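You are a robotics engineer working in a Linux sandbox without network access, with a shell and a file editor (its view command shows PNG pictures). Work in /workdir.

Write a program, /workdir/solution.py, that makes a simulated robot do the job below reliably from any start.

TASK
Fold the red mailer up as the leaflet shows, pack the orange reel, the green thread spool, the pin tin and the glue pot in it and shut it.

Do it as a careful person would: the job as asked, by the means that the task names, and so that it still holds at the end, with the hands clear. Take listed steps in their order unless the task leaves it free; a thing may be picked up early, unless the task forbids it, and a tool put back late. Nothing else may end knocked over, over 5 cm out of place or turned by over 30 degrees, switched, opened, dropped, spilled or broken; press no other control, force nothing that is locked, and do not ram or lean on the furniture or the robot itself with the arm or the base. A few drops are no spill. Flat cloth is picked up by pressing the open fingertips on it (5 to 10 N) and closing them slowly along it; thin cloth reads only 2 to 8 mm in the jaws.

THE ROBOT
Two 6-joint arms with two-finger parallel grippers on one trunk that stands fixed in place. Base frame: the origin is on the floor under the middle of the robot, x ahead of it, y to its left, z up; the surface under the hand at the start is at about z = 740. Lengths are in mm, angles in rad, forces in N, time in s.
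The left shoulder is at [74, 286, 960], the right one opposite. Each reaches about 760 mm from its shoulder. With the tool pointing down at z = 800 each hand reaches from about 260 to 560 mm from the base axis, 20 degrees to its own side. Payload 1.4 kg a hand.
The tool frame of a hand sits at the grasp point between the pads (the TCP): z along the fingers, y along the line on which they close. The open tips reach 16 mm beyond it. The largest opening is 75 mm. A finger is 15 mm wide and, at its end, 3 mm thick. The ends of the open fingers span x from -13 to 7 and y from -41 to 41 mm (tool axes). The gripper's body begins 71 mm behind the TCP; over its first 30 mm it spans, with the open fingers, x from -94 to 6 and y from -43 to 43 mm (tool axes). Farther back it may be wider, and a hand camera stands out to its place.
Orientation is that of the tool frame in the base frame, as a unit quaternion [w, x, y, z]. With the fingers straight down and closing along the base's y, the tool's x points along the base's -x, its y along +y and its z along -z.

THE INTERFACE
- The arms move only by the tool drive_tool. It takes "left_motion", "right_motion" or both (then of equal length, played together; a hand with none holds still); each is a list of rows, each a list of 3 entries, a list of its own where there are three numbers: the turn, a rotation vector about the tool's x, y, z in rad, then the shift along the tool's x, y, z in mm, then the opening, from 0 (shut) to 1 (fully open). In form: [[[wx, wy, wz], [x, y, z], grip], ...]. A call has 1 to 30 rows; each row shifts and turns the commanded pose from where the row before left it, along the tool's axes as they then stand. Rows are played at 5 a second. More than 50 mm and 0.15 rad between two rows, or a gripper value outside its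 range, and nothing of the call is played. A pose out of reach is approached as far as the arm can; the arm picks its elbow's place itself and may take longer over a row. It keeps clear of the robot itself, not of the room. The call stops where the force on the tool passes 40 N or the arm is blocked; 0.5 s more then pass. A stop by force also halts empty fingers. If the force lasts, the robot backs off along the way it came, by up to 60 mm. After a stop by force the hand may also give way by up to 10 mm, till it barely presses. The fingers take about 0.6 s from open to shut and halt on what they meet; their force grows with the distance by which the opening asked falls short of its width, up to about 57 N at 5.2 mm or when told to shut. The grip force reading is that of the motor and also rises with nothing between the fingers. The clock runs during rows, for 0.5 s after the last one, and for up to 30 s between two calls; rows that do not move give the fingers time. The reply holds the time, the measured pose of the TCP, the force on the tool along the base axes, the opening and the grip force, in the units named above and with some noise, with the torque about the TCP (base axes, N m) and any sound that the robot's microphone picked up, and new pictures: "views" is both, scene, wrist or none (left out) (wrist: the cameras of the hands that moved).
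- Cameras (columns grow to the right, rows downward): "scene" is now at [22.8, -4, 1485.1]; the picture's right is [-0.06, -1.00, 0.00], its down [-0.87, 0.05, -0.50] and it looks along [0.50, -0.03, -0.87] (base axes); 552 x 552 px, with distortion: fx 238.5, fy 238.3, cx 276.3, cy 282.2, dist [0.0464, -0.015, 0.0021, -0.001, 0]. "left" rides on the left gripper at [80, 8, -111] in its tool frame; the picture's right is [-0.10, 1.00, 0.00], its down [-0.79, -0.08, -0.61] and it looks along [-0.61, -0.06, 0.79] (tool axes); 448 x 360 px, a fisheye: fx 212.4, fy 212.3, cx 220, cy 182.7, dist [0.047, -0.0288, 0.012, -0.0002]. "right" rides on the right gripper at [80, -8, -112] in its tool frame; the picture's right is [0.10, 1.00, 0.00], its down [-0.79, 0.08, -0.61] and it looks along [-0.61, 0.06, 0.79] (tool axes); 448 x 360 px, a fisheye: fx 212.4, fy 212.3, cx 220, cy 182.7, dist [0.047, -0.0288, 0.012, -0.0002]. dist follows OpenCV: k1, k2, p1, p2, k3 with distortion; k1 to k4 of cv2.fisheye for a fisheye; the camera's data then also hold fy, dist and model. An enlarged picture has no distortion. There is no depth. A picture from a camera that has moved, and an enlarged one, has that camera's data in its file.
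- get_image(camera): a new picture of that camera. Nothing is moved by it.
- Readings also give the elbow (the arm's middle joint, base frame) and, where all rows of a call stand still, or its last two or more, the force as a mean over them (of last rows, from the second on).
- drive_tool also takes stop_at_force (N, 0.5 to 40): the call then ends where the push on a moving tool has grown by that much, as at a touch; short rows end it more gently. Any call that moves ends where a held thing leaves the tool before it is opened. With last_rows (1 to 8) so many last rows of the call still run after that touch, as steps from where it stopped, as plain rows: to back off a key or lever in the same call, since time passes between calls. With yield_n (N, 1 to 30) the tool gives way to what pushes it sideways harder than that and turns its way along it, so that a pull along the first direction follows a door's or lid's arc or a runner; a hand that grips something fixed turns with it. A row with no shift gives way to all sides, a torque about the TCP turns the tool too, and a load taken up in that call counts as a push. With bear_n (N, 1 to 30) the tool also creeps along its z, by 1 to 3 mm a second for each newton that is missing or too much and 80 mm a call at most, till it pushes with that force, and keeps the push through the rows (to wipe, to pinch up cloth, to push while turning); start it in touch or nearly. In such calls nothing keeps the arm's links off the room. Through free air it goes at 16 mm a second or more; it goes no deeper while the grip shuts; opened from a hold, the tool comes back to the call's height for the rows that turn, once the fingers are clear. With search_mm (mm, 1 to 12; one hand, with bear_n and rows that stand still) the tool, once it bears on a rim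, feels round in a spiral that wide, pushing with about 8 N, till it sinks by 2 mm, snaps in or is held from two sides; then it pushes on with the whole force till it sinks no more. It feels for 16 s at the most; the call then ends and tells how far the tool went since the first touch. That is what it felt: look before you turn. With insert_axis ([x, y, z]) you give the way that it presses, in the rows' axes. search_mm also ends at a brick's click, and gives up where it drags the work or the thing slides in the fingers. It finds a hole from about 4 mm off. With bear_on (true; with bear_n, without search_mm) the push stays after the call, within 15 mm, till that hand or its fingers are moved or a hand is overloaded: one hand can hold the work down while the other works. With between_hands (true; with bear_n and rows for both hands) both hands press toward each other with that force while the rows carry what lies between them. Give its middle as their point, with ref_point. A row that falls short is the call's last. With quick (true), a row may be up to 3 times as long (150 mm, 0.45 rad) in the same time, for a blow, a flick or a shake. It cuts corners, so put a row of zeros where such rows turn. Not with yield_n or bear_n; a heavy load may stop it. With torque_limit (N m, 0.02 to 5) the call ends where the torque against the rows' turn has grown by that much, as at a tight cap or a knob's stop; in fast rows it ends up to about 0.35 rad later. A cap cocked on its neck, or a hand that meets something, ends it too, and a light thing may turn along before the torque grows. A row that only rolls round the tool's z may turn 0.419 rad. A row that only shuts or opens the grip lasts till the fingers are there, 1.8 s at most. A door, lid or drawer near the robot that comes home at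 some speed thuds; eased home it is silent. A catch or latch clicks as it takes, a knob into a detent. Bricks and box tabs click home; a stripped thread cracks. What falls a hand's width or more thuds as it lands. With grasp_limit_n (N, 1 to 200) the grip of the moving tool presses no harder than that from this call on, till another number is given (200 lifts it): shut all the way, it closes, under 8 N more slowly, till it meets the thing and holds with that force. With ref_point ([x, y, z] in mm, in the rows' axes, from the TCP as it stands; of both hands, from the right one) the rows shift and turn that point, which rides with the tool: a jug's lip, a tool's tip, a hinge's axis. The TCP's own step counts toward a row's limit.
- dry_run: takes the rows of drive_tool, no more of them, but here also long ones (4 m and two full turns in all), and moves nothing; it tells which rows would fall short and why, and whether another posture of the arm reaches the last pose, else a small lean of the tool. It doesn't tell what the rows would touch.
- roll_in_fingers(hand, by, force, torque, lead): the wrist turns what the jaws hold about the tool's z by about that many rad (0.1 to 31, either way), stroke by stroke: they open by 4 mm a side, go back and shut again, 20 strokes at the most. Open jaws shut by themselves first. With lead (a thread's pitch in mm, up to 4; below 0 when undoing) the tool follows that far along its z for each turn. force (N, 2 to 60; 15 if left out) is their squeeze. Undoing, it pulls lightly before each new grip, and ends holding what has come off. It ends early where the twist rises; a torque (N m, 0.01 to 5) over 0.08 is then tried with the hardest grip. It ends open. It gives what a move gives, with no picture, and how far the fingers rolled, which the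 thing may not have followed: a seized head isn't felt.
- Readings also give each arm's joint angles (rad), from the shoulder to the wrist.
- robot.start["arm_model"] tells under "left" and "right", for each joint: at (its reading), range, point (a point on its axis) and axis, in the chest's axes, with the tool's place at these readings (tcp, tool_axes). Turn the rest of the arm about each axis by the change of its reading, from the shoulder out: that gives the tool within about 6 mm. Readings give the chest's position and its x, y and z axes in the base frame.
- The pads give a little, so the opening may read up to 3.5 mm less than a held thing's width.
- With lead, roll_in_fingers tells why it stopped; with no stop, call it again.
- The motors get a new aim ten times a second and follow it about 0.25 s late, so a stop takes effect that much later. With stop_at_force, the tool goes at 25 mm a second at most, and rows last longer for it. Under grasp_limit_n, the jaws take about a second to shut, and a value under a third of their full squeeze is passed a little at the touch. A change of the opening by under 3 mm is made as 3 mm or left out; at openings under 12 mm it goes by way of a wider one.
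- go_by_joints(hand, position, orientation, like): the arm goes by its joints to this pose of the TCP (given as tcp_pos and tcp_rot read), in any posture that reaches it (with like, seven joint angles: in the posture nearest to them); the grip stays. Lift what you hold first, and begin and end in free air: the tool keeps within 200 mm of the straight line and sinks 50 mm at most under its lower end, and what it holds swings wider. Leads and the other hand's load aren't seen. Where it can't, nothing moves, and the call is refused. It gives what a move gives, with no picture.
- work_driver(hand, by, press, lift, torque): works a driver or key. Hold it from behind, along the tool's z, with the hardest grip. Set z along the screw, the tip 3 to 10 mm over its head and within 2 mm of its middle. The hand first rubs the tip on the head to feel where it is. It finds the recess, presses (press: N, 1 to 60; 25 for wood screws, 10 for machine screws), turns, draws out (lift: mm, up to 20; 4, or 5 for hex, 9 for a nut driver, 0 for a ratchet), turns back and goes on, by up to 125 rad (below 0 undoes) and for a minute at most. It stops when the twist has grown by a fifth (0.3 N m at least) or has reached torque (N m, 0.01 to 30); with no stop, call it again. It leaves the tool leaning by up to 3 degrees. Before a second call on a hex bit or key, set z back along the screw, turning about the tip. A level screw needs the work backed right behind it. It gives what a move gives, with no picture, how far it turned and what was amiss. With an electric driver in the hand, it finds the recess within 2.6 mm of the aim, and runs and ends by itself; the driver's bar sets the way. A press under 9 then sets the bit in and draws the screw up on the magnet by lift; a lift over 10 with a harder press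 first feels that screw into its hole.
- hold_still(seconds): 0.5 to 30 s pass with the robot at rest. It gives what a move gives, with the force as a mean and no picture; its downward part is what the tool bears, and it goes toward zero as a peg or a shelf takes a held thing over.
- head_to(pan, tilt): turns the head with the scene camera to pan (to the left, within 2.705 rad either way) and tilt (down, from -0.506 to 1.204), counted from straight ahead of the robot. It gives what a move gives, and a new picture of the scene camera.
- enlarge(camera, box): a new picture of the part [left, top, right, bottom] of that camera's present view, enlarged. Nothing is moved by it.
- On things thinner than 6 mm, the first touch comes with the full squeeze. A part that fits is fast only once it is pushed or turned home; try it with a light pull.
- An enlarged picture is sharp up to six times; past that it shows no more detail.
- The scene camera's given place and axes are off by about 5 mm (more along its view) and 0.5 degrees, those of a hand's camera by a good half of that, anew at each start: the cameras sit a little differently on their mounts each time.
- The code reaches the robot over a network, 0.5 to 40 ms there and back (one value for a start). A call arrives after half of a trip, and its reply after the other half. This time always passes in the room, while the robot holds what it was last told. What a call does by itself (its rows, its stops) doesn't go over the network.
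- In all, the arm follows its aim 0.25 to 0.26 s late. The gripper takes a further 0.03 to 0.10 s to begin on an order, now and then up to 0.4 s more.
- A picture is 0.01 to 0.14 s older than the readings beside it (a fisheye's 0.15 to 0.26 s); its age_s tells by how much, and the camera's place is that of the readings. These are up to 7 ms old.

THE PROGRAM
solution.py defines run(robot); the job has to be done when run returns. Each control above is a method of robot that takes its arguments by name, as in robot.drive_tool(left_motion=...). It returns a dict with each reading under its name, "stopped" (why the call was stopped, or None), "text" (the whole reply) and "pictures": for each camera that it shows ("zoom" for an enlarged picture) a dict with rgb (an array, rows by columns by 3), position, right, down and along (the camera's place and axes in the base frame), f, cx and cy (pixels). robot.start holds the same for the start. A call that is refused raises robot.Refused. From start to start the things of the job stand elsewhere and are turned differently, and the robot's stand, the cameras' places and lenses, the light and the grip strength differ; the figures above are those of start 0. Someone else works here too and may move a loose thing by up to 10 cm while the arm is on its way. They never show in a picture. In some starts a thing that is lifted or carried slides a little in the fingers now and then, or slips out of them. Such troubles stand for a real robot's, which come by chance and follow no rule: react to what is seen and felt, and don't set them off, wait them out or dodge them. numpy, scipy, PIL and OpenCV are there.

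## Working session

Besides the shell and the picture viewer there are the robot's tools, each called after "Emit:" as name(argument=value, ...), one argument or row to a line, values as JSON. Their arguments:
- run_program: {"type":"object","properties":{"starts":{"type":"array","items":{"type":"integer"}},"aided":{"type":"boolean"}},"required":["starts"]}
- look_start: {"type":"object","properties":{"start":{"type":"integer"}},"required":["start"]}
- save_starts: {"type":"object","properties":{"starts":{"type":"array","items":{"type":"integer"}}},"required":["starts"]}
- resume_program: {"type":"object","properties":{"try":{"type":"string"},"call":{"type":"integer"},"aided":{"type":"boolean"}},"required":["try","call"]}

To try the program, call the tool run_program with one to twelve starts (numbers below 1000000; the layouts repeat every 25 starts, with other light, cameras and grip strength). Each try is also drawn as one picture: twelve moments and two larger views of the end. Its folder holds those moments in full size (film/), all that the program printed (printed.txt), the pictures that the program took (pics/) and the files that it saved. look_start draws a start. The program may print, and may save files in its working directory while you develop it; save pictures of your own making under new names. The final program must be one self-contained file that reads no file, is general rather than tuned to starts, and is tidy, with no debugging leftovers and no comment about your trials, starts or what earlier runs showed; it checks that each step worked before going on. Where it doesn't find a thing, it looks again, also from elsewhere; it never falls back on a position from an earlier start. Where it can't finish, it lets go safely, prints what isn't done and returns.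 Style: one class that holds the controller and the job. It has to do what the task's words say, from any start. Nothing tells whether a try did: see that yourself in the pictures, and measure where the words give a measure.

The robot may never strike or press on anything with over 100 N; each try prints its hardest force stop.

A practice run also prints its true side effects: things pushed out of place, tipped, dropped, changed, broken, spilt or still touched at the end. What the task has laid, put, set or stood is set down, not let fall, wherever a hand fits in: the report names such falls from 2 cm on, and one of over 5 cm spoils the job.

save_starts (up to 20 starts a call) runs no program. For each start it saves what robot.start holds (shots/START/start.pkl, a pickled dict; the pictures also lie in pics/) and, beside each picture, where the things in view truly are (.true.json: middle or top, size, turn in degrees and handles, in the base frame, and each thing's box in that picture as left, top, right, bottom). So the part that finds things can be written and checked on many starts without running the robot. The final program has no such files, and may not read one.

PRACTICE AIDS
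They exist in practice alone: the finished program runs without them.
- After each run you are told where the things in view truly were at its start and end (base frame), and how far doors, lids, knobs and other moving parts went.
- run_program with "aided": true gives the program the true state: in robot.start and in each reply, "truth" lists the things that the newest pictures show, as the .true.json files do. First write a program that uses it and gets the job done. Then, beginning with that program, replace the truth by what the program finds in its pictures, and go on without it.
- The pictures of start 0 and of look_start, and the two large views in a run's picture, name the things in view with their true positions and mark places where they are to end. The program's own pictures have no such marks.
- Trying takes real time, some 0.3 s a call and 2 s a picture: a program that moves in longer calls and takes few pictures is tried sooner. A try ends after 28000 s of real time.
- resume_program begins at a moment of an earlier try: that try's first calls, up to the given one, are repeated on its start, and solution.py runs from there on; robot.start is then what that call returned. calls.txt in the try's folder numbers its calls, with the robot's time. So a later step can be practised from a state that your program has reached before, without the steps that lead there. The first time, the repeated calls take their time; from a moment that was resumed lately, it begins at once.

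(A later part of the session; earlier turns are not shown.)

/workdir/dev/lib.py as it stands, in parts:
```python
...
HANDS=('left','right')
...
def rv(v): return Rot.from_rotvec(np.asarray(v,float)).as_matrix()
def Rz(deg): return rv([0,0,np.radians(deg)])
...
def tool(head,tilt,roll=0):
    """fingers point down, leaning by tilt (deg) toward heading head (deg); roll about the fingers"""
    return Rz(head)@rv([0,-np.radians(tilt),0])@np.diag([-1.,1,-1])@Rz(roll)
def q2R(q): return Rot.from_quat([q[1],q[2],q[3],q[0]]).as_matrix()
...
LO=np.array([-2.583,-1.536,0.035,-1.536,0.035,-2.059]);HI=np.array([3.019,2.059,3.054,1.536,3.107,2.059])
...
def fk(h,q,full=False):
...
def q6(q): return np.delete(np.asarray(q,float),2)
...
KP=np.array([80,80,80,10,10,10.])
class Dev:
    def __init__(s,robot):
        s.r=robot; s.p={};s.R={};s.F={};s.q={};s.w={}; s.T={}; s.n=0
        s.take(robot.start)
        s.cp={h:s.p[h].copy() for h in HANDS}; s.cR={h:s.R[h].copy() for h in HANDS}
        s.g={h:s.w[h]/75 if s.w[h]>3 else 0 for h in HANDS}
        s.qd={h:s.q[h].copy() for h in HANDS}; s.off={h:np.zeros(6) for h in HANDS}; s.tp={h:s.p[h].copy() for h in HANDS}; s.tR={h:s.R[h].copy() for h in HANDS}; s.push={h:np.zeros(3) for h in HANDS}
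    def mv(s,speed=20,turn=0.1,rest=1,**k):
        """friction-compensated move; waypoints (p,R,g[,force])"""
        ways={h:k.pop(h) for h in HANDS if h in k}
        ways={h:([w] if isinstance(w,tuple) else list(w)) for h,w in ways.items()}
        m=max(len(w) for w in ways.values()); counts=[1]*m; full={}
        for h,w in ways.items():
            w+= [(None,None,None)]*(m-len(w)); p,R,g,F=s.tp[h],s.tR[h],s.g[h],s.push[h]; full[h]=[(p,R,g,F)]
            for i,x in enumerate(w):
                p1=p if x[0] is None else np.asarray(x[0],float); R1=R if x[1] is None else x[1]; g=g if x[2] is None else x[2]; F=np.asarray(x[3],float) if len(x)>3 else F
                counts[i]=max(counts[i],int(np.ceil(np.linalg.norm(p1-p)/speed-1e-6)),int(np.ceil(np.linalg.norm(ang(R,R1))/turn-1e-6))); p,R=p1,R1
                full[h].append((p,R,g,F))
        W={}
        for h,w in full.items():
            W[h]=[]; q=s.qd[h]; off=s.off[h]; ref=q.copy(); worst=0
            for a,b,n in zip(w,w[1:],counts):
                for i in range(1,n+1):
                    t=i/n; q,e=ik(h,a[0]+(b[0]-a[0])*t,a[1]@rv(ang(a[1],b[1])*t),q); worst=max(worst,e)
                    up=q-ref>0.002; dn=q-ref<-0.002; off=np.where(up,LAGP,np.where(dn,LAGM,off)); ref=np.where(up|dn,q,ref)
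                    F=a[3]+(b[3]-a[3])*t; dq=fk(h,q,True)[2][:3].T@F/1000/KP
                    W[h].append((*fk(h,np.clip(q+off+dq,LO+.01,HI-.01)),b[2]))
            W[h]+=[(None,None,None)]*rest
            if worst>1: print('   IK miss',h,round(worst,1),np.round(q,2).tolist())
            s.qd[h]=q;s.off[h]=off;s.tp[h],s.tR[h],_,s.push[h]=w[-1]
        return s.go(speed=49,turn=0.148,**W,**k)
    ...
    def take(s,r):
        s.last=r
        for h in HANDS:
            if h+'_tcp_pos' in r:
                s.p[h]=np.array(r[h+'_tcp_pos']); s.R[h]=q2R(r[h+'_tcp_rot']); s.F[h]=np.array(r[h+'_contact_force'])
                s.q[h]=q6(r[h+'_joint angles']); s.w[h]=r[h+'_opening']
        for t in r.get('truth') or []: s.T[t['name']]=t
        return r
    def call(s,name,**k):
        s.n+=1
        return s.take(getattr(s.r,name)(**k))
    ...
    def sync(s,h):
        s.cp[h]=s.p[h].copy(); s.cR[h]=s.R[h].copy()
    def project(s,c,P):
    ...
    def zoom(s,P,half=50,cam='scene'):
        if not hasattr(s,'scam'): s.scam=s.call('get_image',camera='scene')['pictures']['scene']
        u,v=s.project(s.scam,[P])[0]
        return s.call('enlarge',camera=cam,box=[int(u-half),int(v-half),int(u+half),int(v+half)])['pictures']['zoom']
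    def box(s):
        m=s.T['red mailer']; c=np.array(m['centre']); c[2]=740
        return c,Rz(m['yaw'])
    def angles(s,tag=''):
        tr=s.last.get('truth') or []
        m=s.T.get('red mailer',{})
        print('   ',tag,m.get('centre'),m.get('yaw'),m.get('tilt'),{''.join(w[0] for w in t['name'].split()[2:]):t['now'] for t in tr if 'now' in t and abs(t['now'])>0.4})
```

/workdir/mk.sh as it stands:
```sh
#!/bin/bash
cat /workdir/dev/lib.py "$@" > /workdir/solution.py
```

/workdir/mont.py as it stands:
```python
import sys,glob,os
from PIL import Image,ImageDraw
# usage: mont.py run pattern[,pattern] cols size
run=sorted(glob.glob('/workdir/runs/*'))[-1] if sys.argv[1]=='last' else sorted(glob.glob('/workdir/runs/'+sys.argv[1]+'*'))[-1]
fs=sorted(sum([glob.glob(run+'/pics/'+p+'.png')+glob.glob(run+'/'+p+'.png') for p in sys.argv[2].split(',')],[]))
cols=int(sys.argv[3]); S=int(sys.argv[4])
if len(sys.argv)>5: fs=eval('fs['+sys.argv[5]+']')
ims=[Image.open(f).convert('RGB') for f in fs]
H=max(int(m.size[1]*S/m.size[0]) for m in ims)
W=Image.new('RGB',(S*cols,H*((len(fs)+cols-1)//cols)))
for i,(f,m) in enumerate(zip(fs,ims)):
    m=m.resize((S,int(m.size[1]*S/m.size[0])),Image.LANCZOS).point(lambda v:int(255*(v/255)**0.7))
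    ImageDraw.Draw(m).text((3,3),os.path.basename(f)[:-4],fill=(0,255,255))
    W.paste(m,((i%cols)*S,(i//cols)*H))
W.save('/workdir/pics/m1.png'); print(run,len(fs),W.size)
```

```bash
cd /workdir; cat > dev/vis.py <<'E'
HALF=[(0,-104),(7.8,-107),(11,-115),(90.5,-115),(90.5,-112.5),(118,-111),(142.5,-96),(142.5,-62),(140,-58),(153,-57.5),(153,-54),(217,-51),(217,51),(153,54),(153,58),(140,58),(142.5,63),(142.5,98),(118,112),(90.5,113),(84,116),(100,124),(116,140),(126,156),(132,167),(132,201),(82,219),(82,225),(76.5,225),(76.5,260),(74.1,269),(67.5,275.6),(58.5,278),(0,278)]
OUT=np.array(HALF+[(-x,y) for x,y in HALF[-2:0:-1]],float)
def samples(poly,step=4,minlen=12):
    P=[];N=[];I=[]
    for i,(a,b) in enumerate(zip(poly,np.roll(poly,-1,0))):
        L=np.linalg.norm(b-a)
        if L<minlen: continue
        t=(b-a)/L
        for u in np.linspace(3,L-3,max(2,int(L/step))): P.append(a+t*u);N.append([t[1],-t[0]]);I.append(i)
    return np.array(P),np.array(N),np.array(I)
def proj(c,P,dp=np.zeros(6)):
    A=np.stack([c['right'],c['down'],c['along']],1); u,_,vt=np.linalg.svd(A); A=rv(dp[3:])@u@vt
    X=(np.asarray(P,float)-c['position']-dp[:3])@A
    fy=c.get('fy',c['f'])
    if c.get('model')=='fisheye':
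        r=np.hypot(X[...,0],X[...,1])+1e-9; th=np.arctan2(r,X[...,2]); k=c['dist']; t2=th*th
        s=th*(1+t2*(k[0]+t2*(k[1]+t2*(k[2]+t2*k[3]))))/r; x,y=X[...,0]*s,X[...,1]*s
    else:
        z=np.maximum(X[...,2],1); x,y=X[...,0]/z,X[...,1]/z
        if 'dist' in c:
            k=c['dist'];r2=x*x+y*y;s=1+r2*(k[0]+r2*(k[1]+r2*k[4]))
            x,y=x*s+2*k[2]*x*y+k[3]*(r2+2*x*x),y*s+k[2]*(r2+2*y*y)+2*k[3]*x*y
    return np.stack([c['cx']+c['f']*x,c['cy']+fy*y],-1)
def redness(rgb):
    f=cv2.GaussianBlur(rgb.astype('f4'),(0,0),0.7)
    return (f[...,0]-f[...,1])/(f[...,0]+f[...,1]+8), f
def samp(im,uv):
    return cv2.remap(im,uv[...,0].astype('f4'),uv[...,1].astype('f4'),cv2.INTER_LINEAR,borderValue=0)
def fitcam(c,P,N,dp=None,sig=(10,10,10,.1,.1,.1),reach=(24,16,10,6,4,3,3)):
    from scipy.optimize import least_squares
    dp=np.zeros(6) if dp is None else dp
    red,f=redness(c['rgb']); m=red>0.28; G=f[...,1].copy(); gr=np.median(G[m]); H,W=red.shape
    for rr in reach:
        uv=proj(c,P,dp); n=proj(c,P+N,dp)-uv; t=proj(c,P+np.cross(N,[0,0,1]),dp)-uv; t/=np.linalg.norm(t,axis=1)[:,None]
        n-=t*(n*t).sum(1)[:,None]; n/=np.linalg.norm(n,axis=1)[:,None]
        s=np.arange(-rr-4,rr+4.01,0.5); U=uv[:,None]+s[None,:,None]*n[:,None]
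        a=samp(red,U); g=samp(G,U)
        ok=(a[:,:-8]>0.28)&(a[:,8:]<0.2)&(g[:,8:]>1.6*gr)
        grad=np.where(ok,g[:,5:-3]-g[:,3:-5],0)*np.exp(-0.5*(s[4:-4]/rr)**2)
        j=grad.argmax(1); good=grad.max(1)>0
        obs=uv+s[4:-4][j][:,None]*n
        fun=lambda x:np.r_[((proj(c,P[good],x)-obs[good])*n[good]).sum(1),x/np.array(sig)]
        dp=least_squares(fun,dp,loss='soft_l1',f_scale=max(0.5,rr/8),x_scale=np.array(sig)).x
    res=fun(dp)[:-6]
    return dp,res,good,obs
E
cat > dev/a3.py <<'E'
import sys; sys.path.insert(0,'dev')
exec(open('dev/lib.py').read());exec(open('dev/vis.py').read())
P2,N2,I=samples(OUT); allr=[];out=[];ims=[]
for run in ('006_start24','006_start49'):
    L,T,z=pickle.load(open(f'runs/{run}/log.pkl','rb'))
    m=T['red mailer'];B=Rz(m['yaw']);c=np.array(m['centre']);c[2]=743
    P=np.c_[P2,0*I]@B.T+c;N=np.c_[N2,0*I]@B.T
    dp,res,good,obs=fitcam(z,P,N,sig=(5,5,5,.01,.01,.01)); print('scene',dp[:3],np.degrees(dp[3:]),res.std())
    for x in L:
        cam=x['pic'];dp,res,good,obs=fitcam(cam,P,N)
        dR=rv(dp[3:]); tip=cam['position']+dp[:3]+dR@(x['p']-cam['position'])-x['p']
        print(x['h'][0],np.round(x['q'],2).tolist(),np.sign(x['off']).astype(int),'tip',tip,'rot',np.degrees(dp[3:]),'tool',np.degrees(x['R'].T@dp[3:]),good.sum(),'%.2f'%np.median(abs(res)))
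        out.append(dict(run=run,h=x['h'],q=x['q'],off=x['off'],tip=tip,rot=dp[3:],R=x['R'],p=x['p']))
        im=cam['rgb'].copy()
        for u in proj(cam,P,dp): cv2.circle(im,(int(round(u[0])),int(round(u[1]))),0,(0,255,255))
        ims.append(im)
pickle.dump(out,open('dev/cal.pkl','wb'))
Image.fromarray(np.vstack([np.hstack(ims[0:3]),np.hstack(ims[25:28])])).save('pics/m1.png')
E
python3 dev/a3.py
```

```text
scene [-1.1  5.6  9.9] [-0.4  0.1 -0.2] 0.4828968260063835
l [0.58, 0.92, 0.8, 1.42, 1.55, 0.58] [ 1  1 -1  1 -1  1] tip [2.7 0.  3.4] rot [-0.  -3.7 -4.8] tool [-0.  -3.6  4.9] 314 0.01
l [0.62, 0.98, 0.92, 1.23, 1.55, 0.1] [ 1  1  1 -1 -1 -1] tip [1.7 1.9 4.5] rot [ 0.4 -2.9 -3.6] tool [-1.7 -2.2  3.7] 271 0.04
l [0.8, 0.65, 1.49, 0.66, 1.61, 0.09] [ 1 -1  1 -1  1 -1] tip [-4.3  4.2  3.2] rot [ 1.8 -2.4 -4.2] tool [-1.4 -0.7  4.9] 256 0.02
l [0.57, 0.64, 1.54, 0.44, 1.6, 0.04] [-1  1 -1 -1 -1 -1] tip [-2.2  1.1  8. ] rot [ 2.3 -3.6 -3.7] tool [-1.5 -2.   5. ] 260 0.03
l [0.55, 0.58, 1.57, 0.7, 1.13, -0.95] [-1  1 -1  1 -1 -1] tip [ 4.5 -2.2  5.3] rot [ 0.2 -5.  -2.9] tool [-2.9  0.2  5. ] 233 0.03
l [0.63, 0.7, 1.34, 1.0, 1.43, -0.94] [ 1  1 -1  1  1  1] tip [ 7.2 -6.7  6. ] rot [-0.8 -3.7 -4.6] tool [-2.8 -0.8  5.2] 280 0.05
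l [0.5, 0.77, 1.26, 1.13, 1.57, 1.19] [-1 -1  1  1  1  1] tip [-4.3 -1.2  3.9] rot [ 0.1 -2.8 -5.9] tool [ 1.6 -2.3  5.9] 244 0.02
l [0.7, 0.35, 2.03, 0.06, 1.57, 0.0] [ 1 -1  1 -1 -1 -1] tip [-2.5  4.7  5.8] rot [ 2.5 -3.6 -2. ] tool [-1.9 -1.1  4.3] 282 0.02
l [0.8, 0.4, 1.92, 0.3, 1.62, -0.96] [ 1  1 -1  1  1 -1] tip [-0.3 -2.   9.6] rot [ 0.4 -3.8 -2.6] tool [-2.9 -0.4  3.6] 206 0.01
l [0.6, 0.41, 1.91, 0.3, 1.52, 0.96] [-1 -1  1 -1 -1  1] tip [-6.   3.1  3.5] rot [ 2.5 -4.2 -4.7] tool [ 0.6 -2.2  6.4] 298 0.02
l [0.58, 0.92, 0.79, 1.42, 1.57, 0.59] [ 1  1 -1  1  1 -1] tip [ 6.3 -5.1  3.8] rot [-1.1 -4.7 -4. ] tool [ 1.2 -4.7  4. ] 305 0.02
r [0.49, 0.77, 1.06, 1.3, 1.58, 0.49] [ 1  1 -1  1  1  1] tip [-0.5  7.8 -2.4] rot [ 1.2 -2.4  3.4] tool [-1.3 -2.4 -3.4] 315 0.02
r [0.54, 0.83, 1.19, 1.11, 1.58, 0.02] [ 1  1  1 -1  1 -1] tip [-5.   5.  -1.4] rot [ 0.7 -1.1  1.8] tool [-0.1 -1.3 -1.8] 293 0.03
r [0.72, 0.52, 1.7, 0.59, 1.58, 0.01] [ 1 -1  1 -1  1 -1] tip [-8.2  2.3 -2.4] rot [-0.7 -0.4  3.1] tool [-0.3  0.2 -3.2] 264 0.05
r [0.47, 0.56, 1.67, 0.39, 1.54, -0.04] [-1  1 -1 -1 -1 -1] tip [-4.9  5.   0.6] rot [-1.4 -2.4  2.6] tool [ 0.8 -1.4 -3.4] 254 0.01
r [0.44, 0.5, 1.69, 0.7, 1.1, -1.06] [-1  1 -1  1 -1 -1] tip [0.  6.5 0. ] rot [ 0.6 -3.7  1.7] tool [ 2.4 -0.6 -3.3] 254 0.01
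r [0.53, 0.59, 1.5, 0.95, 1.42, -1.03] [ 1  1 -1  1  1  1] tip [ 0.5  8.7 -1. ] rot [ 2.5 -2.7  3.5] tool [ 2.  -2.5 -3.9] 250 0.02
r [0.4, 0.68, 1.4, 1.07, 1.58, 1.1] [-1 -1  1  1  1  1] tip [-3.   9.1 -1.8] rot [ 0.9 -1.7  4.6] tool [-1.8 -0.8 -4.6] 250 0.02
r [0.59, 0.25, 2.16, 0.04, 1.5, -0.08] [ 1 -1  1 -1 -1 -1] tip [-3.5  2.8 -0.4] rot [-1.3 -2.   1.3] tool [ 1.  -0.7 -2.5] 279 0.02
r [0.7, 0.29, 2.08, 0.25, 1.58, -1.04] [ 1  1 -1  1  1 -1] tip [-1.8  5.5  1.6] rot [ 0.3 -2.1  2.1] tool [ 1.5 -1.  -2.4] 211 0.01
r [0.48, 0.33, 2.02, 0.28, 1.46, 0.86] [-1 -1  1 -1 -1  1] tip [-4.6  7.3  1. ] rot [-1.6 -3.1  4.2] tool [-0.8 -1.3 -5.3] 300 0.01
r [0.49, 0.76, 1.07, 1.29, 1.58, 0.49] [ 1  1 -1  1  1 -1] tip [ 4.9 12.  -1.9] rot [ 2.4 -3.5  2.2] tool [-2.4 -3.5 -2.2] 322 0.01
scene [7.  6.6 3.5] [-0.3 -0.3 -0.8] 0.5177741974850152
l [0.58, 0.92, 0.8, 1.42, 1.57, 0.58] [-1  1 -1  1  1 -1] tip [ 5.2 -5.6 -7.6] rot [-0.1 -3.7 -4.8] tool [ 0.1 -3.7  4.8] 308 0.02
l [0.62, 0.97, 0.94, 1.22, 1.57, 0.11] [ 1  1  1 -1  1 -1] tip [ 5.6 -3.4 -6.8] rot [ 0.2 -3.  -3.8] tool [-1.6 -2.5  3.9] 274 0.04
l [0.8, 0.65, 1.49, 0.66, 1.6, 0.09] [ 1 -1  1 -1  1 -1] tip [ 2.7 -3.6 -5.9] rot [ 1.9 -2.7 -4. ] tool [-1.7 -0.9  4.8] 255 0.02
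l [0.56, 0.65, 1.52, 0.45, 1.59, 0.04] [-1  1 -1 -1 -1 -1] tip [ 6.2 -5.2  0. ] rot [ 2.3 -3.8 -3.6] tool [-1.6 -2.2  5.1] 252 0.03
l [0.55, 0.57, 1.59, 0.69, 1.13, -0.96] [-1  1 -1  1 -1 -1] tip [  3.  -12.3  -2.9] rot [-0.2 -5.2 -3.5] tool [-2.7 -0.2  5.6] 227 0.02
l [0.62, 0.69, 1.34, 1.0, 1.43, -0.94] [ 1  1 -1  1  1  1] tip [  6.4 -13.8  -3.9] rot [-1.  -3.6 -4.7] tool [-2.7 -1.   5.3] 275 0.45
l [0.5, 0.77, 1.25, 1.13, 1.57, 1.19] [-1 -1  1  1  1  1] tip [ 1.7 -1.2 -6.7] rot [ 0.4 -2.9 -5.8] tool [ 1.6 -2.6  5.7] 225 0.01
l [0.7, 0.35, 2.02, 0.08, 1.57, 0.0] [ 1 -1  1 -1 -1 -1] tip [ 6.  -3.9  0.5] rot [ 2.3 -4.  -2. ] tool [-2.  -1.6  4.4] 281 0.03
l [0.8, 0.4, 1.92, 0.3, 1.62, -0.96] [ 1  1 -1  1  1 -1] tip [  2.6 -10.8   1.1] rot [ 0.1 -4.  -2.9] tool [-3.  -0.8  3.8] 204 0.02
l [0.6, 0.41, 1.92, 0.3, 1.52, 0.96] [-1 -1  1 -1 -1  1] tip [ 3.5 -1.  -3.9] rot [ 2.7 -4.4 -4.6] tool [ 0.4 -2.5  6.4] 297 0.02
l [0.58, 0.92, 0.78, 1.42, 1.57, 0.58] [ 1  1 -1  1  1 -1] tip [10.6 -6.8 -7.2] rot [-0.8 -4.7 -4.1] tool [ 0.8 -4.7  4.1] 304 0.03
r [0.49, 0.78, 1.05, 1.31, 1.58, 0.49] [ 1  1 -1  1  1  1] tip [ 6.6  2.  -4.6] rot [ 1.2 -2.4  3.1] tool [-1.2 -2.4 -3.1] 315 0.01
r [0.54, 0.83, 1.19, 1.11, 1.58, 0.02] [ 1  1  1 -1  1 -1] tip [ 4.2  2.4 -4.2] rot [ 0.7 -1.3  1.8] tool [ 0.  -1.5 -1.8] 293 0.02
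r [0.71, 0.52, 1.7, 0.58, 1.58, 0.01] [ 1 -1  1 -1  1 -1] tip [ 0.7  1.3 -3.6] rot [-0.9 -0.3  2.8] tool [-0.1  0.4 -2.9] 265 0.03
r [0.46, 0.55, 1.67, 0.38, 1.54, -0.05] [-1  1 -1 -1 -1 -1] tip [3.2 2.  0.9] rot [-1.3 -2.1  2.4] tool [ 0.7 -1.2 -3.2] 250 0.04
r [0.44, 0.5, 1.69, 0.7, 1.1, -1.06] [-1  1 -1  1 -1 -1] tip [ 7.1 12.9  1.2] rot [ 0.6 -3.6  1.7] tool [ 2.2 -0.6 -3.3] 250 0.01
r [0.53, 0.59, 1.5, 0.95, 1.42, -1.04] [ 1  1 -1  1  1  1] tip [ 7.8 14.2 -2.1] rot [ 2.1 -2.7  3.2] tool [ 2.1 -2.1 -3.6] 239 0.02
r [0.4, 0.69, 1.4, 1.07, 1.57, 1.1] [-1 -1  1  1  1  1] tip [-1.4  0.9 -4.6] rot [ 0.8 -1.7  4.1] tool [-1.7 -0.8 -4.1] 235 0.02
r [0.59, 0.26, 2.16, 0.04, 1.5, -0.08] [ 1 -1  1 -1 -1 -1] tip [5.7 2.  0.7] rot [-1.3 -2.1  1.2] tool [ 1.1 -0.7 -2.4] 280 0.05
r [0.7, 0.29, 2.07, 0.25, 1.58, -1.04] [ 1  1 -1  1  1 -1] tip [ 5.4 12.2  4.3] rot [ 0.7 -2.3  1.9] tool [ 1.8 -1.3 -2. ] 207 0.02
r [0.48, 0.33, 2.03, 0.28, 1.46, 0.86] [-1 -1  1 -1 -1  1] tip [ 1.8  0.1 -2.4] rot [-1.4 -2.8  3.6] tool [-0.7 -1.2 -4.6] 296 0.02
r [0.49, 0.77, 1.07, 1.29, 1.57, 0.5] [ 1  1 -1  1  1 -1] tip [10.6  5.  -4.8] rot [ 2.  -3.4  2.2] tool [-2.  -3.4 -2.2] 317 0.01
```

View /workdir/pics/m1.png

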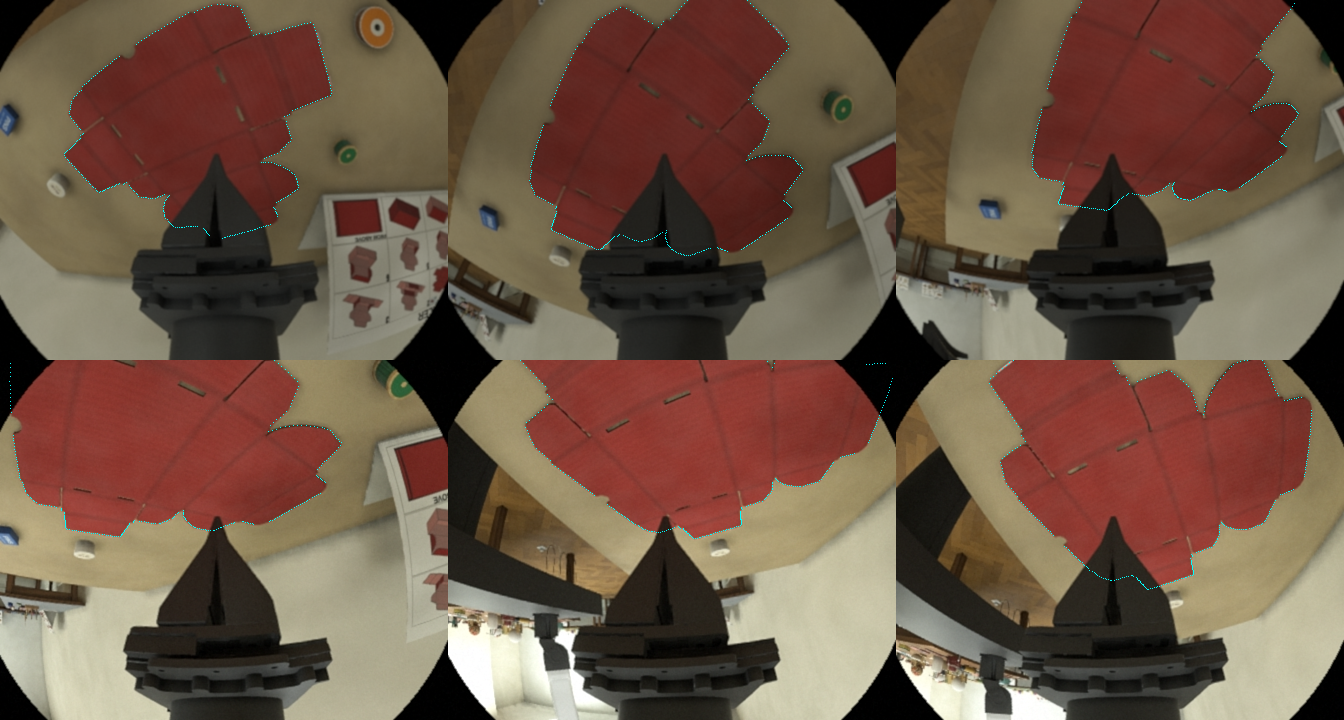

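```bash
cd /workdir; python3 - <<'E'
s=open('dev/vis.py').read()
s=s.replace("""        obs=uv+s[4:-4][j][:,None]*n
""","""        wgt=np.maximum(g[:,5:-3]-g[:,3:-5],0)**2*(np.abs(np.arange(grad.shape[1])[None]-j[:,None])<=3)+1e-9
        obs=uv+((wgt*s[4:-4]).sum(1)/wgt.sum(1))[:,None]*n
""")
open('dev/vis.py','w').write(s)
E
python3 dev/a3.py | awk '{print $NF}' | tr '\n' ' '
cat > dev/a4.py <<'E'
exec(open('dev/lib.py').read())
from scipy.optimize import least_squares
np.set_printoptions(precision=2)
D=pickle.load(open('dev/cal.pkl','rb'))
def grav(h,q):
    p,R,J,ps=fk(h,q,True); ax=J[3:].T
    pts=[((ps[1]+ps[2])/2,1.4,2),((ps[2]+ps[3])/2,1.0,3),(ps[4],0.45,4),(ps[5],0.4,5),(p+R@[-44,0,-90],0.7,6)]
    return np.array([sum(ax[j]@np.cross(c-ps[j],[0,0,-9.81*m])/1000 for c,m,k in pts if k>j) for j in range(6)])
for run in sorted({x['run'] for x in D}):
  for h in HANDS:
    L=[x for x in D if x['run']==run and x['h']==h]
    G=[grav(h,x['q']) for x in L]
    def fun(v):
        r=[]
        for x,g in zip(L,G):
            p,R=fk(h,x['q']+v[:6]+v[6:12]*np.sign(x['off'])+v[18:24]*g); p0,R0=fk(h,x['q'])
            r+=list(p+R@v[12:15]-p0-x['tip'])+list(200*Rot.from_matrix(R@rv(v[15:18])@R0.T@rv(x['rot']).T).as_rotvec())
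        return np.r_[r,v[:6]/0.05,v[6:12]/0.02,v[12:15]/3,v[15:18]/0.005,v[18:24]/0.01]
    s=least_squares(fun,np.zeros(24));v=s.x;r=s.fun[:-24].reshape(-1,6)
    print(run,h,'off',np.degrees(v[:6]),'bl',np.degrees(v[6:12]),'\n    cam',v[12:15],np.degrees(v[15:18]),'sag',np.degrees(v[18:24]),'res',r.std(0))
print(np.array(G).round(2).T)
E
python3 dev/a4.py
```

```text
0.4616785233615138 0.12 0.17 0.10 0.16 0.10 0.21 0.12 0.13 0.08 0.14 0.12 0.09 0.14 0.19 0.13 0.14 0.13 0.11 0.20 0.11 0.16 0.11 0.5184234326800918 0.11 0.17 0.12 0.18 0.08 0.23 0.15 0.14 0.08 0.17 0.12 0.14 0.14 0.16 0.16 0.13 0.10 0.12 0.20 0.11 0.16 0.12 006_start24 left off [ 0.98 -2.97  0.59 -2.8   1.81 -3.94] bl [-0.14  0.04  0.27 -0.44 -0.37 -0.59] 
    cam [ 0.39 -0.11  0.5 ] [ 0.12 -0.09  0.04] sag [-0.    0.07  0.36  0.45  0.12  0.  ] res [1.55 1.23 1.11 1.66 1.55 1.82]
006_start24 right off [ 0.82 -2.5   1.5  -2.07  0.42 -2.55] bl [-0.25 -0.01  0.18 -0.61 -0.7  -0.73] 
    cam [1.13 3.89 4.92] [-0.02 -0.16 -0.05] sag [-0.    0.09  0.02  0.52 -0.28  0.  ] res [1.64 1.56 0.93 2.12 1.63 1.78]
006_start49 left off [ 1.12 -2.18  0.14 -2.79  1.91 -3.99] bl [-0.18 -0.02  0.14 -0.43 -0.39 -0.55] 
    cam [-4.26 -0.58  8.85] [-0.04 -0.39  0.04] sag [-0.    0.06  0.37  0.18 -0.31  0.  ] res [1.19 1.32 1.   1.54 1.34 1.41]
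006_start49 right off [ 0.75 -2.49 -0.42 -1.9   0.46 -2.39] bl [-0.23 -0.09  0.15 -0.64 -0.63 -0.6 ] 
    cam [-3.87 -2.52  6.83] [-0.01 -0.17 -0.01] sag [ 0.    0.13  0.32  0.38 -0.37  0.  ] res [1.62 1.41 0.86 1.61 1.56 1.39]
[[ 0.    0.    0.    0.    0.    0.    0.    0.    0.    0.    0.  ]
 [11.16 11.37  9.58 10.12  9.36  9.92 10.36  7.57  7.79  8.08 11.1 ]
 [ 5.26  5.14  5.41  5.7   5.29  5.21  5.03  5.43  5.36  5.35  5.27]
 [ 0.18  0.19  0.76  1.06  0.59  0.35  0.15  1.27  1.05  1.02  0.2 ]
 [-0.   -0.   -0.    0.02  0.29  0.1  -0.    0.04 -0.    0.06 -0.  ]
 [ 0.    0.   -0.   -0.    0.   -0.   -0.    0.   -0.   -0.    0.  ]]
```

```bash
cd /workdir; python3 - <<'E'
s=open('dev/lib.py').read()
# true-space planning: q_true = q + DELTA
s=s.replace("class Dev:","""DELTA={'left':np.radians([1.0,-2.1,2.2,-2.5,1.85,-3.95]),'right':np.radians([0.8,-1.4,1.4,-1.7,0.4,-2.45])}
_log=open('log.txt','w') if 'NOLOG' not in globals() else None
def print(*a,**k):
    import builtins
    builtins.print(*a,**k,file=_log,flush=True)
class Dev:""")
s=s.replace("s.qd={h:s.q[h].copy() for h in HANDS};","s.qd={h:s.q[h]+DELTA[h] for h in HANDS};")
s=s.replace("np.clip(q+off+dq,LO+.01,HI-.01)","np.clip(q-DELTA[h]+off+dq,LO+.01,HI-.01)")
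s=s.replace("s.cp={h:s.p[h].copy() for h in HANDS}; s.cR={h:s.R[h].copy() for h in HANDS}","s.cp={h:s.rp[h].copy() for h in HANDS}; s.cR={h:s.rR[h].copy() for h in HANDS}")
s=s.replace("s.r=robot; s.p={};","s.r=robot; s.rp={};s.rR={};s.p={};")
s=s.replace("s.p[h]=np.array(r[h+'_tcp_pos']); s.R[h]=q2R(r[h+'_tcp_rot']);","s.rp[h]=np.array(r[h+'_tcp_pos']); s.rR[h]=q2R(r[h+'_tcp_rot']); s.p[h],s.R[h]=fk(h,q6(r[h+'_joint angles'])+DELTA[h]);")
s=s.replace("s.cp[h]=s.p[h].copy(); s.cR[h]=s.R[h].copy()","s.cp[h]=s.rp[h].copy(); s.cR[h]=s.rR[h].copy()")
s+='''    def setbox(s):
        s.c,s.B=s.box(); s.yaw=s.T['red mailer']['yaw']
    def W(s,p): return s.c+s.B@np.asarray(p,float)
    def pose(s,pt,head,tilt,roll=0,w=0,ref=(0,0,16),F=(0,0,0)):
        R=tool(s.yaw+head,tilt,roll); return (s.W(pt)-R@np.asarray(ref,float),R,w/75,s.B@np.asarray(F,float))
    def sb(s,h,tag='',ref=(0,0,16)):
        extra=[l for l in s.last['text'].split('\\n') if not l.startswith(('left_','right_','chest','head pan','clock','left joints allow','right joints allow'))]
        a=s.B.T@(s.p[h]+s.R[h]@np.array(ref)-s.c); b=s.B.T@(s.tp[h]+s.tR[h]@np.array(ref)-s.c)
        print(f"#{s.n} {tag} {h[0]} at{a} e{a-b} F{s.B.T@s.F[h]} w{s.w[h]}",s.last.get('stopped') or '',' '.join(extra)[:200])
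    def see(s,pt=(0,0,0),half=60,tag=''):
        z=s.zoom(s.W(pt),half); s.angles(tag); return z
'''
open('dev/lib.py','w').write(s)
E
sed -i '1s/^/NOLOG=1\n/' dev/a3.py dev/a4.py
cat > dev/e4.py <<'E'
def run(robot):
    d=Dev(robot); d.setbox(); P=d.pose
    d.call('head_to',pan=0,tilt=1.0)
    w=50; ref=(0,w/2+1.5,16)
    d.mv(right=P((50,0,80),150,15),left=P((-235,0,60),0,35,-90,w,ref))
    d.mv(right=P((50,0,10),150,15),left=P((-235,0,10),0,35,-90,w,ref),speed=15);d.sb('right');d.sb('left',ref=ref)
    d.mv(right=P((50,0,0),150,15,F=(0,0,-10)),left=P((-235,0,-2),0,35,-90,w,ref,F=(0,0,-1)),speed=5);d.sb('right');d.sb('left',ref=ref)
    d.see((-170,0,0),40)
    for x,z in [(-222,-2),(-215,-2),(-208,-2),(-200,-2),(-200,5),(-200,12),(-195,20),(-185,25),(-170,25),(-150,25),(-130,25)]:
        d.mv(left=P((x,0,z),0,35,-90,w,ref),speed=4,views='wrist');d.sb('left',ref=ref);d.angles()
    d.see((-120,0,0),50)
    d.call('head_to',pan=0,tilt=-0.4)
E
./mk.sh dev/e4.py
```

```text
(no output)
```

Emit:
run_program(
  starts=[24],
  aided=true,
)

```text
start 24: the program ran to its end; ended at 27 s after 19 calls; force stops 0; side effects: kit box is still touched; picture: runs/007_start24/film.png
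truly, at the start (base frame, mm): red mailer middle [441.0, -41.0, 741.0], turned -75.0 degrees; orange reel middle [335.0, 239.0, 748.0], turned -17.0 degrees; red mailer inside top [445.0, -40.0, 743.0], turned -75.0 degrees; green thread spool middle [521.0, 208.0, 753.0], turned -32.0 degrees; pin tin middle [342.0, -353.0, 748.0], turned -68.0 degrees; glue pot middle [505.0, -315.0, 753.0], turned -179.0 degrees; red mailer left inner wall middle [391.0, 140.0, 741.0], turned to 0.0 degrees (shut 90.0, open 0.0); leaflet middle [750.0, 379.0, 873.0], turned -99.0 degrees; red mailer right front ear middle [390.0, -174.0, 741.0], turned to -0.0 degrees (shut 90.0, open 0.0); red mailer left wall top middle [400.0, 109.0, 741.0], turned to 0.0 degrees (shut 90.0, open 0.0); red mailer right inner wall middle [491.0, -223.0, 741.0], turned to 0.0 degrees (shut 90.0, open 0.0)
truly, at the end (base frame, mm): red mailer middle [441.0, -41.0, 741.0], turned -75.0 degrees; orange reel middle [335.0, 239.0, 748.0], turned -17.0 degrees; red mailer inside top [445.0, -40.0, 743.0], turned -75.0 degrees; green thread spool middle [521.0, 208.0, 753.0], turned -32.0 degrees; pin tin middle [342.0, -353.0, 748.0], turned -68.0 degrees; glue pot middle [505.0, -315.0, 753.0], turned -179.0 degrees; red mailer left outer wall middle [409.0, 77.0, 742.0], turned to 0.0 degrees (shut 90.0, open 0.0); red mailer left wall top middle [400.0, 109.0, 742.0], turned to -0.0 degrees (shut 90.0, open 0.0); red mailer right outer wall middle [474.0, -160.0, 741.0], turned to 0.0 degrees (shut 90.0, open 0.0); red mailer left inner wall middle [391.0, 140.0, 742.0], turned to 0.0 degrees (shut 90.0, open 0.0); red mailer left back ear middle [492.0, 92.0, 742.0], turned to -0.0 degrees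 (shut 90.0, open 0.0); red mailer front wall middle [359.0, -64.0, 742.0], turned to 0.2 degrees (shut 90.0, open 0.0); red mailer right front ear middle [390.0, -175.0, 742.0], turned to 0.0 degrees (shut 90.0, open 0.0); red mailer left front ear middle [329.0, 47.0, 742.0], turned to -0.0 degrees (shut 90.0, open 0.0); red mailer right wall top middle [483.0, -192.0, 742.0], turned to -0.0 degrees (shut 90.0, open 0.0); red mailer back wall middle [524.0, -19.0, 742.0], turned to 0.0 degrees (shut 90.0, open 0.0)
truly, parts that move: red mailer left inner wall turns from 90 (shut) to 0 (open) degrees: 0 at the start, 0 to 0 on the way, 0 at the end; red mailer right front ear turns from 90 (shut) to 0 (open) degrees: -0 at the start, -0 to -0 on the way, 0 at the end; red mailer left wall top turns from 90 (shut) to 0 (open) degrees: 0 at the start, 0 to 0 on the way, -0 at the end; red mailer right inner wall turns from 90 (shut) to 0 (open) degrees: 0 at the start, 0 to 0 on the way, -0 at the end; red mailer right outer wall turns from 90 (shut) to 0 (open) degrees: -0 at the start, -0 to -0 on the way, 0 at the end; red mailer left outer wall turns from 90 (shut) to 0 (open) degrees: -0 at the start, -0 to -0 on the way, 0 at the end; red mailer front wall turns from 90 (shut) to 0 (open) degrees: 0 at the start, 0 to 0.2 on the way, 0.2 at the end; red mailer right wall top turns from 90 (shut) to 0 (open) degrees: 0 at the start, 0 to 0 on the way, -0 at the end
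```

```bash
cd /workdir; cat > L.sh <<'E'
#!/bin/bash
r=$(ls -d /workdir/runs/${1:-}* | sort | tail -1); cat $r/log.txt | cut -c1-${2:-220}
E
chmod +x L.sh; ./L.sh; python3 mont.py last '*zoom,*left' 5 330 1:
```

```text
#3  r at[48.  -4.1 11.7] e[-2.  -4.1  1.7] F[1.2 0.5 3.5] w0.0  
#3  l at[-234.8   -0.    10.6] e[ 0.2 -0.   0.6] F[-1.7  0.2  3.1] w49.9  
#4  r at[48.3 -5.1  7.1] e[-1.7 -5.1  7.1] F[ 0.6 -3.9 16.3] w0.0  
#4  l at[-235.    -0.5    2.2] e[ 0.  -0.5  4.2] F[-1.6  2.   9. ] w49.9  
     [441.0, -41.0, 741.0] -75.0 0 {}
#7  l at[-233.7   -0.4    2.3] e[-11.7  -0.4   4.3] F[-10.5  -6.   11.1] w50.1  
     [441.0, -41.0, 741.0] -75.0 0 {}
#8  l at[-233.4   -0.5    2.4] e[-18.4  -0.5   4.4] F[-12.2  -6.   12.8] w50.2  
     [441.0, -41.0, 741.0] -75.0 0 {}
#9  l at[-232.7   -0.9    2.5] e[-24.7  -0.9   4.5] F[-15.9  -5.4  15.2] w50.2  
     [441.0, -41.0, 741.0] -75.0 0 {}
#10  l at[-231.7   -0.5    2.8] e[-31.7  -0.5   4.8] F[-17.2  -5.2  17.6] w50.4  
     [441.0, -41.0, 741.0] -75.0 0 {}
#11  l at[-214.2   -0.9    5.7] e[-14.2  -0.9   0.7] F[-2.9  0.6 -0.3] w50.1  
     [441.0, -42.0, 741.0] -75.0 0 {}
#12  l at[-212.9   -0.7    6.6] e[-12.9  -0.7  -5.4] F[-4.3  0.8 -3.5] w50.2  
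     [441.0, -42.0, 741.0] -75.0 0 {}
#13  l at[-201.7   -0.9   15.7] e[-6.7 -0.9 -4.3] F[-0.7  0.5 -3.6] w49.9  
     [441.0, -42.0, 741.0] -75.0 0 {}
#14  l at[-191.1    1.6   20.8] e[-6.1  1.6 -4.2] F[-0.6 -0.7 -4.8] w49.9  
     [441.0, -42.0, 741.0] -75.0 0 {}
#15  l at[-173.2    4.8   23.6] e[-3.2  4.8 -1.4] F[-2.8 -4.7  2.6] w49.9  
     [441.0, -42.0, 741.0] -75.0 0 {}
#16  l at[-150.6    3.2   25.1] e[-0.6  3.2  0.1] F[-2.7 -4.4  2.4] w49.9  
     [441.0, -42.0, 741.0] -75.0 0 {}
#17  l at[-129.     2.3   26.8] e[1.  2.3 1.8] F[-4.  -4.7  1.9] w49.9  
     [441.0, -42.0, 741.0] -75.0 0 {}
     [441.0, -42.0, 741.0] -75.0 0 {}
/workdir/runs/007_start24 13 (1650, 990)
```

View /workdir/pics/m1.png

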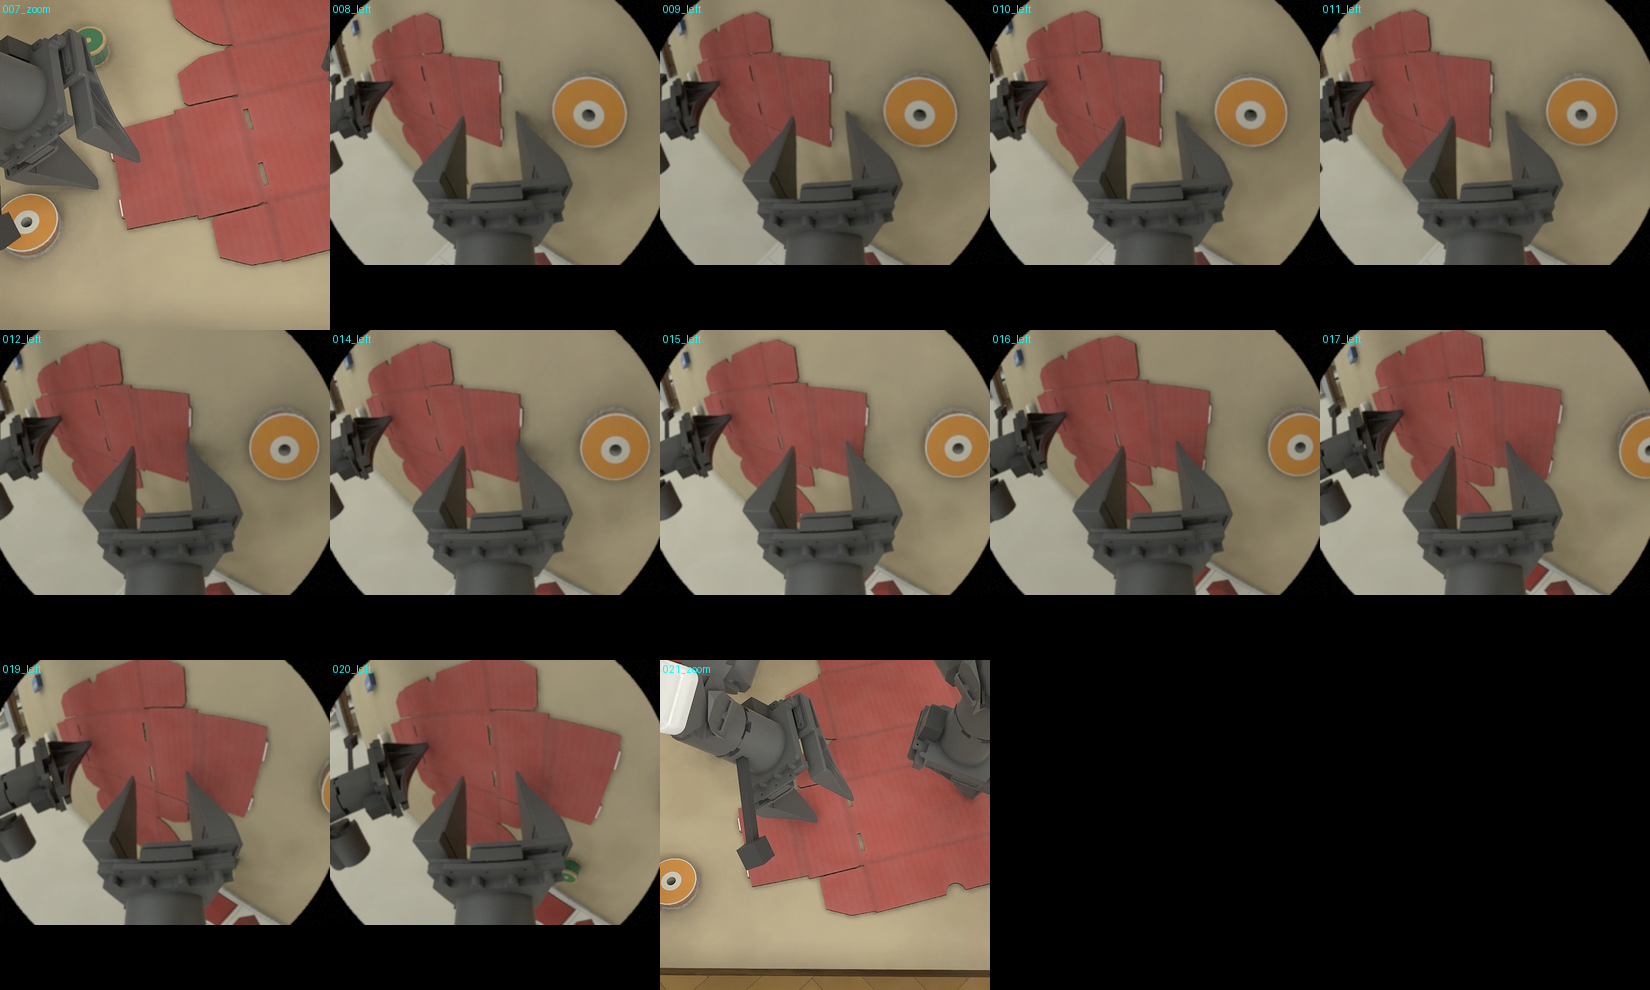

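```bash
cd /workdir; cat > dev/e5.py <<'E'
def run(robot):
    d=Dev(robot); d.setbox(); P=d.pose
    d.call('head_to',pan=0,tilt=1.0)
    w=75; ref=(0,w/2,16)
    d.mv(right=P((50,0,80),150,15),left=P((-235,0,60),0,12,-90,w,ref))
    d.mv(right=P((50,0,12),150,15),speed=15)
    d.mv(right=P((50,0,3),150,15,F=(0,0,-10)),speed=5)
    for tilt,mode in ((12,'arm'),(20,'arm'),(15,'grip')):
        print('---',tilt,mode)
        L=lambda x,z,F=(0,0,0),w=75:P((x,0,z),0,tilt,-90,w,ref,F)
        d.mv(left=[L(-240,40),L(-227,10)],speed=15)
        d.mv(left=L(-227,-1),speed=4);d.sb('left',ref=ref)
        if mode=='arm':
            for a in [(-222,0,(2,0,-1)),(-217,0,(4,0,-1)),(-217,0,(7,0,-1)),(-217,4,(6,0,0)),(-216,10,(5,0,1)),(-213,20,(4,0,1)),(-200,35,(3,0,1))]:
                d.mv(left=L(*a),speed=4,views='wrist');d.sb('left',ref=ref);d.angles()
        else:
            for w in (60,45,30,15,0):
                d.mv(left=L(-227,-1,(0,0,0),w),speed=4,rest=3,views='wrist');d.sb('left',ref=(0,w/2,16));d.angles()
        d.see((-140,0,0),45)
        d.mv(left=[L(-250,40)],speed=10)
        d.see((-140,0,0),45,'released')
    d.call('head_to',pan=0,tilt=-0.4)
E
./mk.sh dev/e5.py
```

```text
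(no output)
```

Emit:
run_program(
  starts=[24],
  aided=true,
)

```text
start 24: the program ran to its end; ended at 50 s after 40 calls; force stops 1, the hardest at 40 N; side effects: kit box is still touched; picture: runs/008_start24/film.png
truly, at the start (base frame, mm): red mailer middle [441.0, -41.0, 741.0], turned -75.0 degrees; orange reel middle [335.0, 239.0, 748.0], turned -17.0 degrees; red mailer inside top [445.0, -40.0, 743.0], turned -75.0 degrees; green thread spool middle [521.0, 208.0, 753.0], turned -32.0 degrees; pin tin middle [342.0, -353.0, 748.0], turned -68.0 degrees; glue pot middle [505.0, -315.0, 753.0], turned -179.0 degrees; red mailer left inner wall middle [391.0, 140.0, 741.0], turned to 0.0 degrees (shut 90.0, open 0.0); leaflet middle [750.0, 379.0, 873.0], turned -99.0 degrees; red mailer right front ear middle [390.0, -174.0, 741.0], turned to -0.0 degrees (shut 90.0, open 0.0); red mailer left wall top middle [400.0, 109.0, 741.0], turned to 0.0 degrees (shut 90.0, open 0.0); red mailer right inner wall middle [491.0, -223.0, 741.0], turned to 0.0 degrees (shut 90.0, open 0.0)
truly, at the end (base frame, mm): red mailer middle [447.0, -55.0, 741.0], turned -73.0 degrees; orange reel middle [335.0, 239.0, 748.0], turned -17.0 degrees; red mailer inside top [450.0, -54.0, 743.0], turned -73.0 degrees; green thread spool middle [521.0, 208.0, 753.0], turned -32.0 degrees; glue pot middle [505.0, -315.0, 753.0], turned -179.0 degrees; red mailer left inner wall middle [393.0, 125.0, 742.0], turned to -0.0 degrees (shut 90.0, open 0.0); red mailer right outer wall middle [482.0, -173.0, 741.0], turned to 0.0 degrees (shut 90.0, open 0.0); red mailer front wall middle [364.0, -79.0, 742.0], turned to 0.0 degrees (shut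 90.0, open 0.0); red mailer back wall middle [529.0, -30.0, 741.0], turned to -0.0 degrees (shut 90.0, open 0.0); red mailer left wall top middle [402.0, 94.0, 742.0], turned to -0.0 degrees (shut 90.0, open 0.0); red mailer right front ear middle [398.0, -189.0, 742.0], turned to 0.0 degrees (shut 90.0, open 0.0); red mailer right wall top middle [491.0, -204.0, 741.0], turned to 0.0 degrees (shut 90.0, open 0.0); red mailer right back ear middle [561.0, -141.0, 742.0], turned to 0.0 degrees (shut 90.0, open 0.0); red mailer left outer wall middle [411.0, 63.0, 742.0], turned to 0.0 degrees (shut 90.0, open 0.0); red mailer right inner wall middle [500.0, -235.0, 741.0], turned to -0.0 degrees (shut 90.0, open 0.0); red mailer left front ear middle [333.0, 31.0, 742.0], turned to 0.1 degrees (shut 90.0, open 0.0)
truly, parts that move: red mailer left inner wall turns from 90 (shut) to 0 (open) degrees: 0 at the start, 0 to 0 on the way, -0 at the end; red mailer right front ear turns from 90 (shut) to 0 (open) degrees: -0 at the start, -0 to -0 on the way, 0 at the end; red mailer left wall top turns from 90 (shut) to 0 (open) degrees: 0 at the start, 0 to 0 on the way, -0 at the end; red mailer right inner wall turns from 90 (shut) to 0 (open) degrees: 0 at the start, 0 to 0 on the way, -0 at the end; red mailer left outer wall turns from 90 (shut) to 0 (open) degrees: -0 at the start, -0 to -0 on the way, 0 at the end; red mailer right outer wall turns from 90 (shut) to 0 (open) degrees: -0 at the start, -0 to -0 on the way, 0 at the end; red mailer front wall turns from 90 (shut) to 0 (open) degrees: 0 at the start, 0 to 0 on the way, 0 at the end; red mailer right wall top turns from 90 (shut) to 0 (open) degrees: 0 at the start, 0 to 0 on the way, 0 at the end
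```

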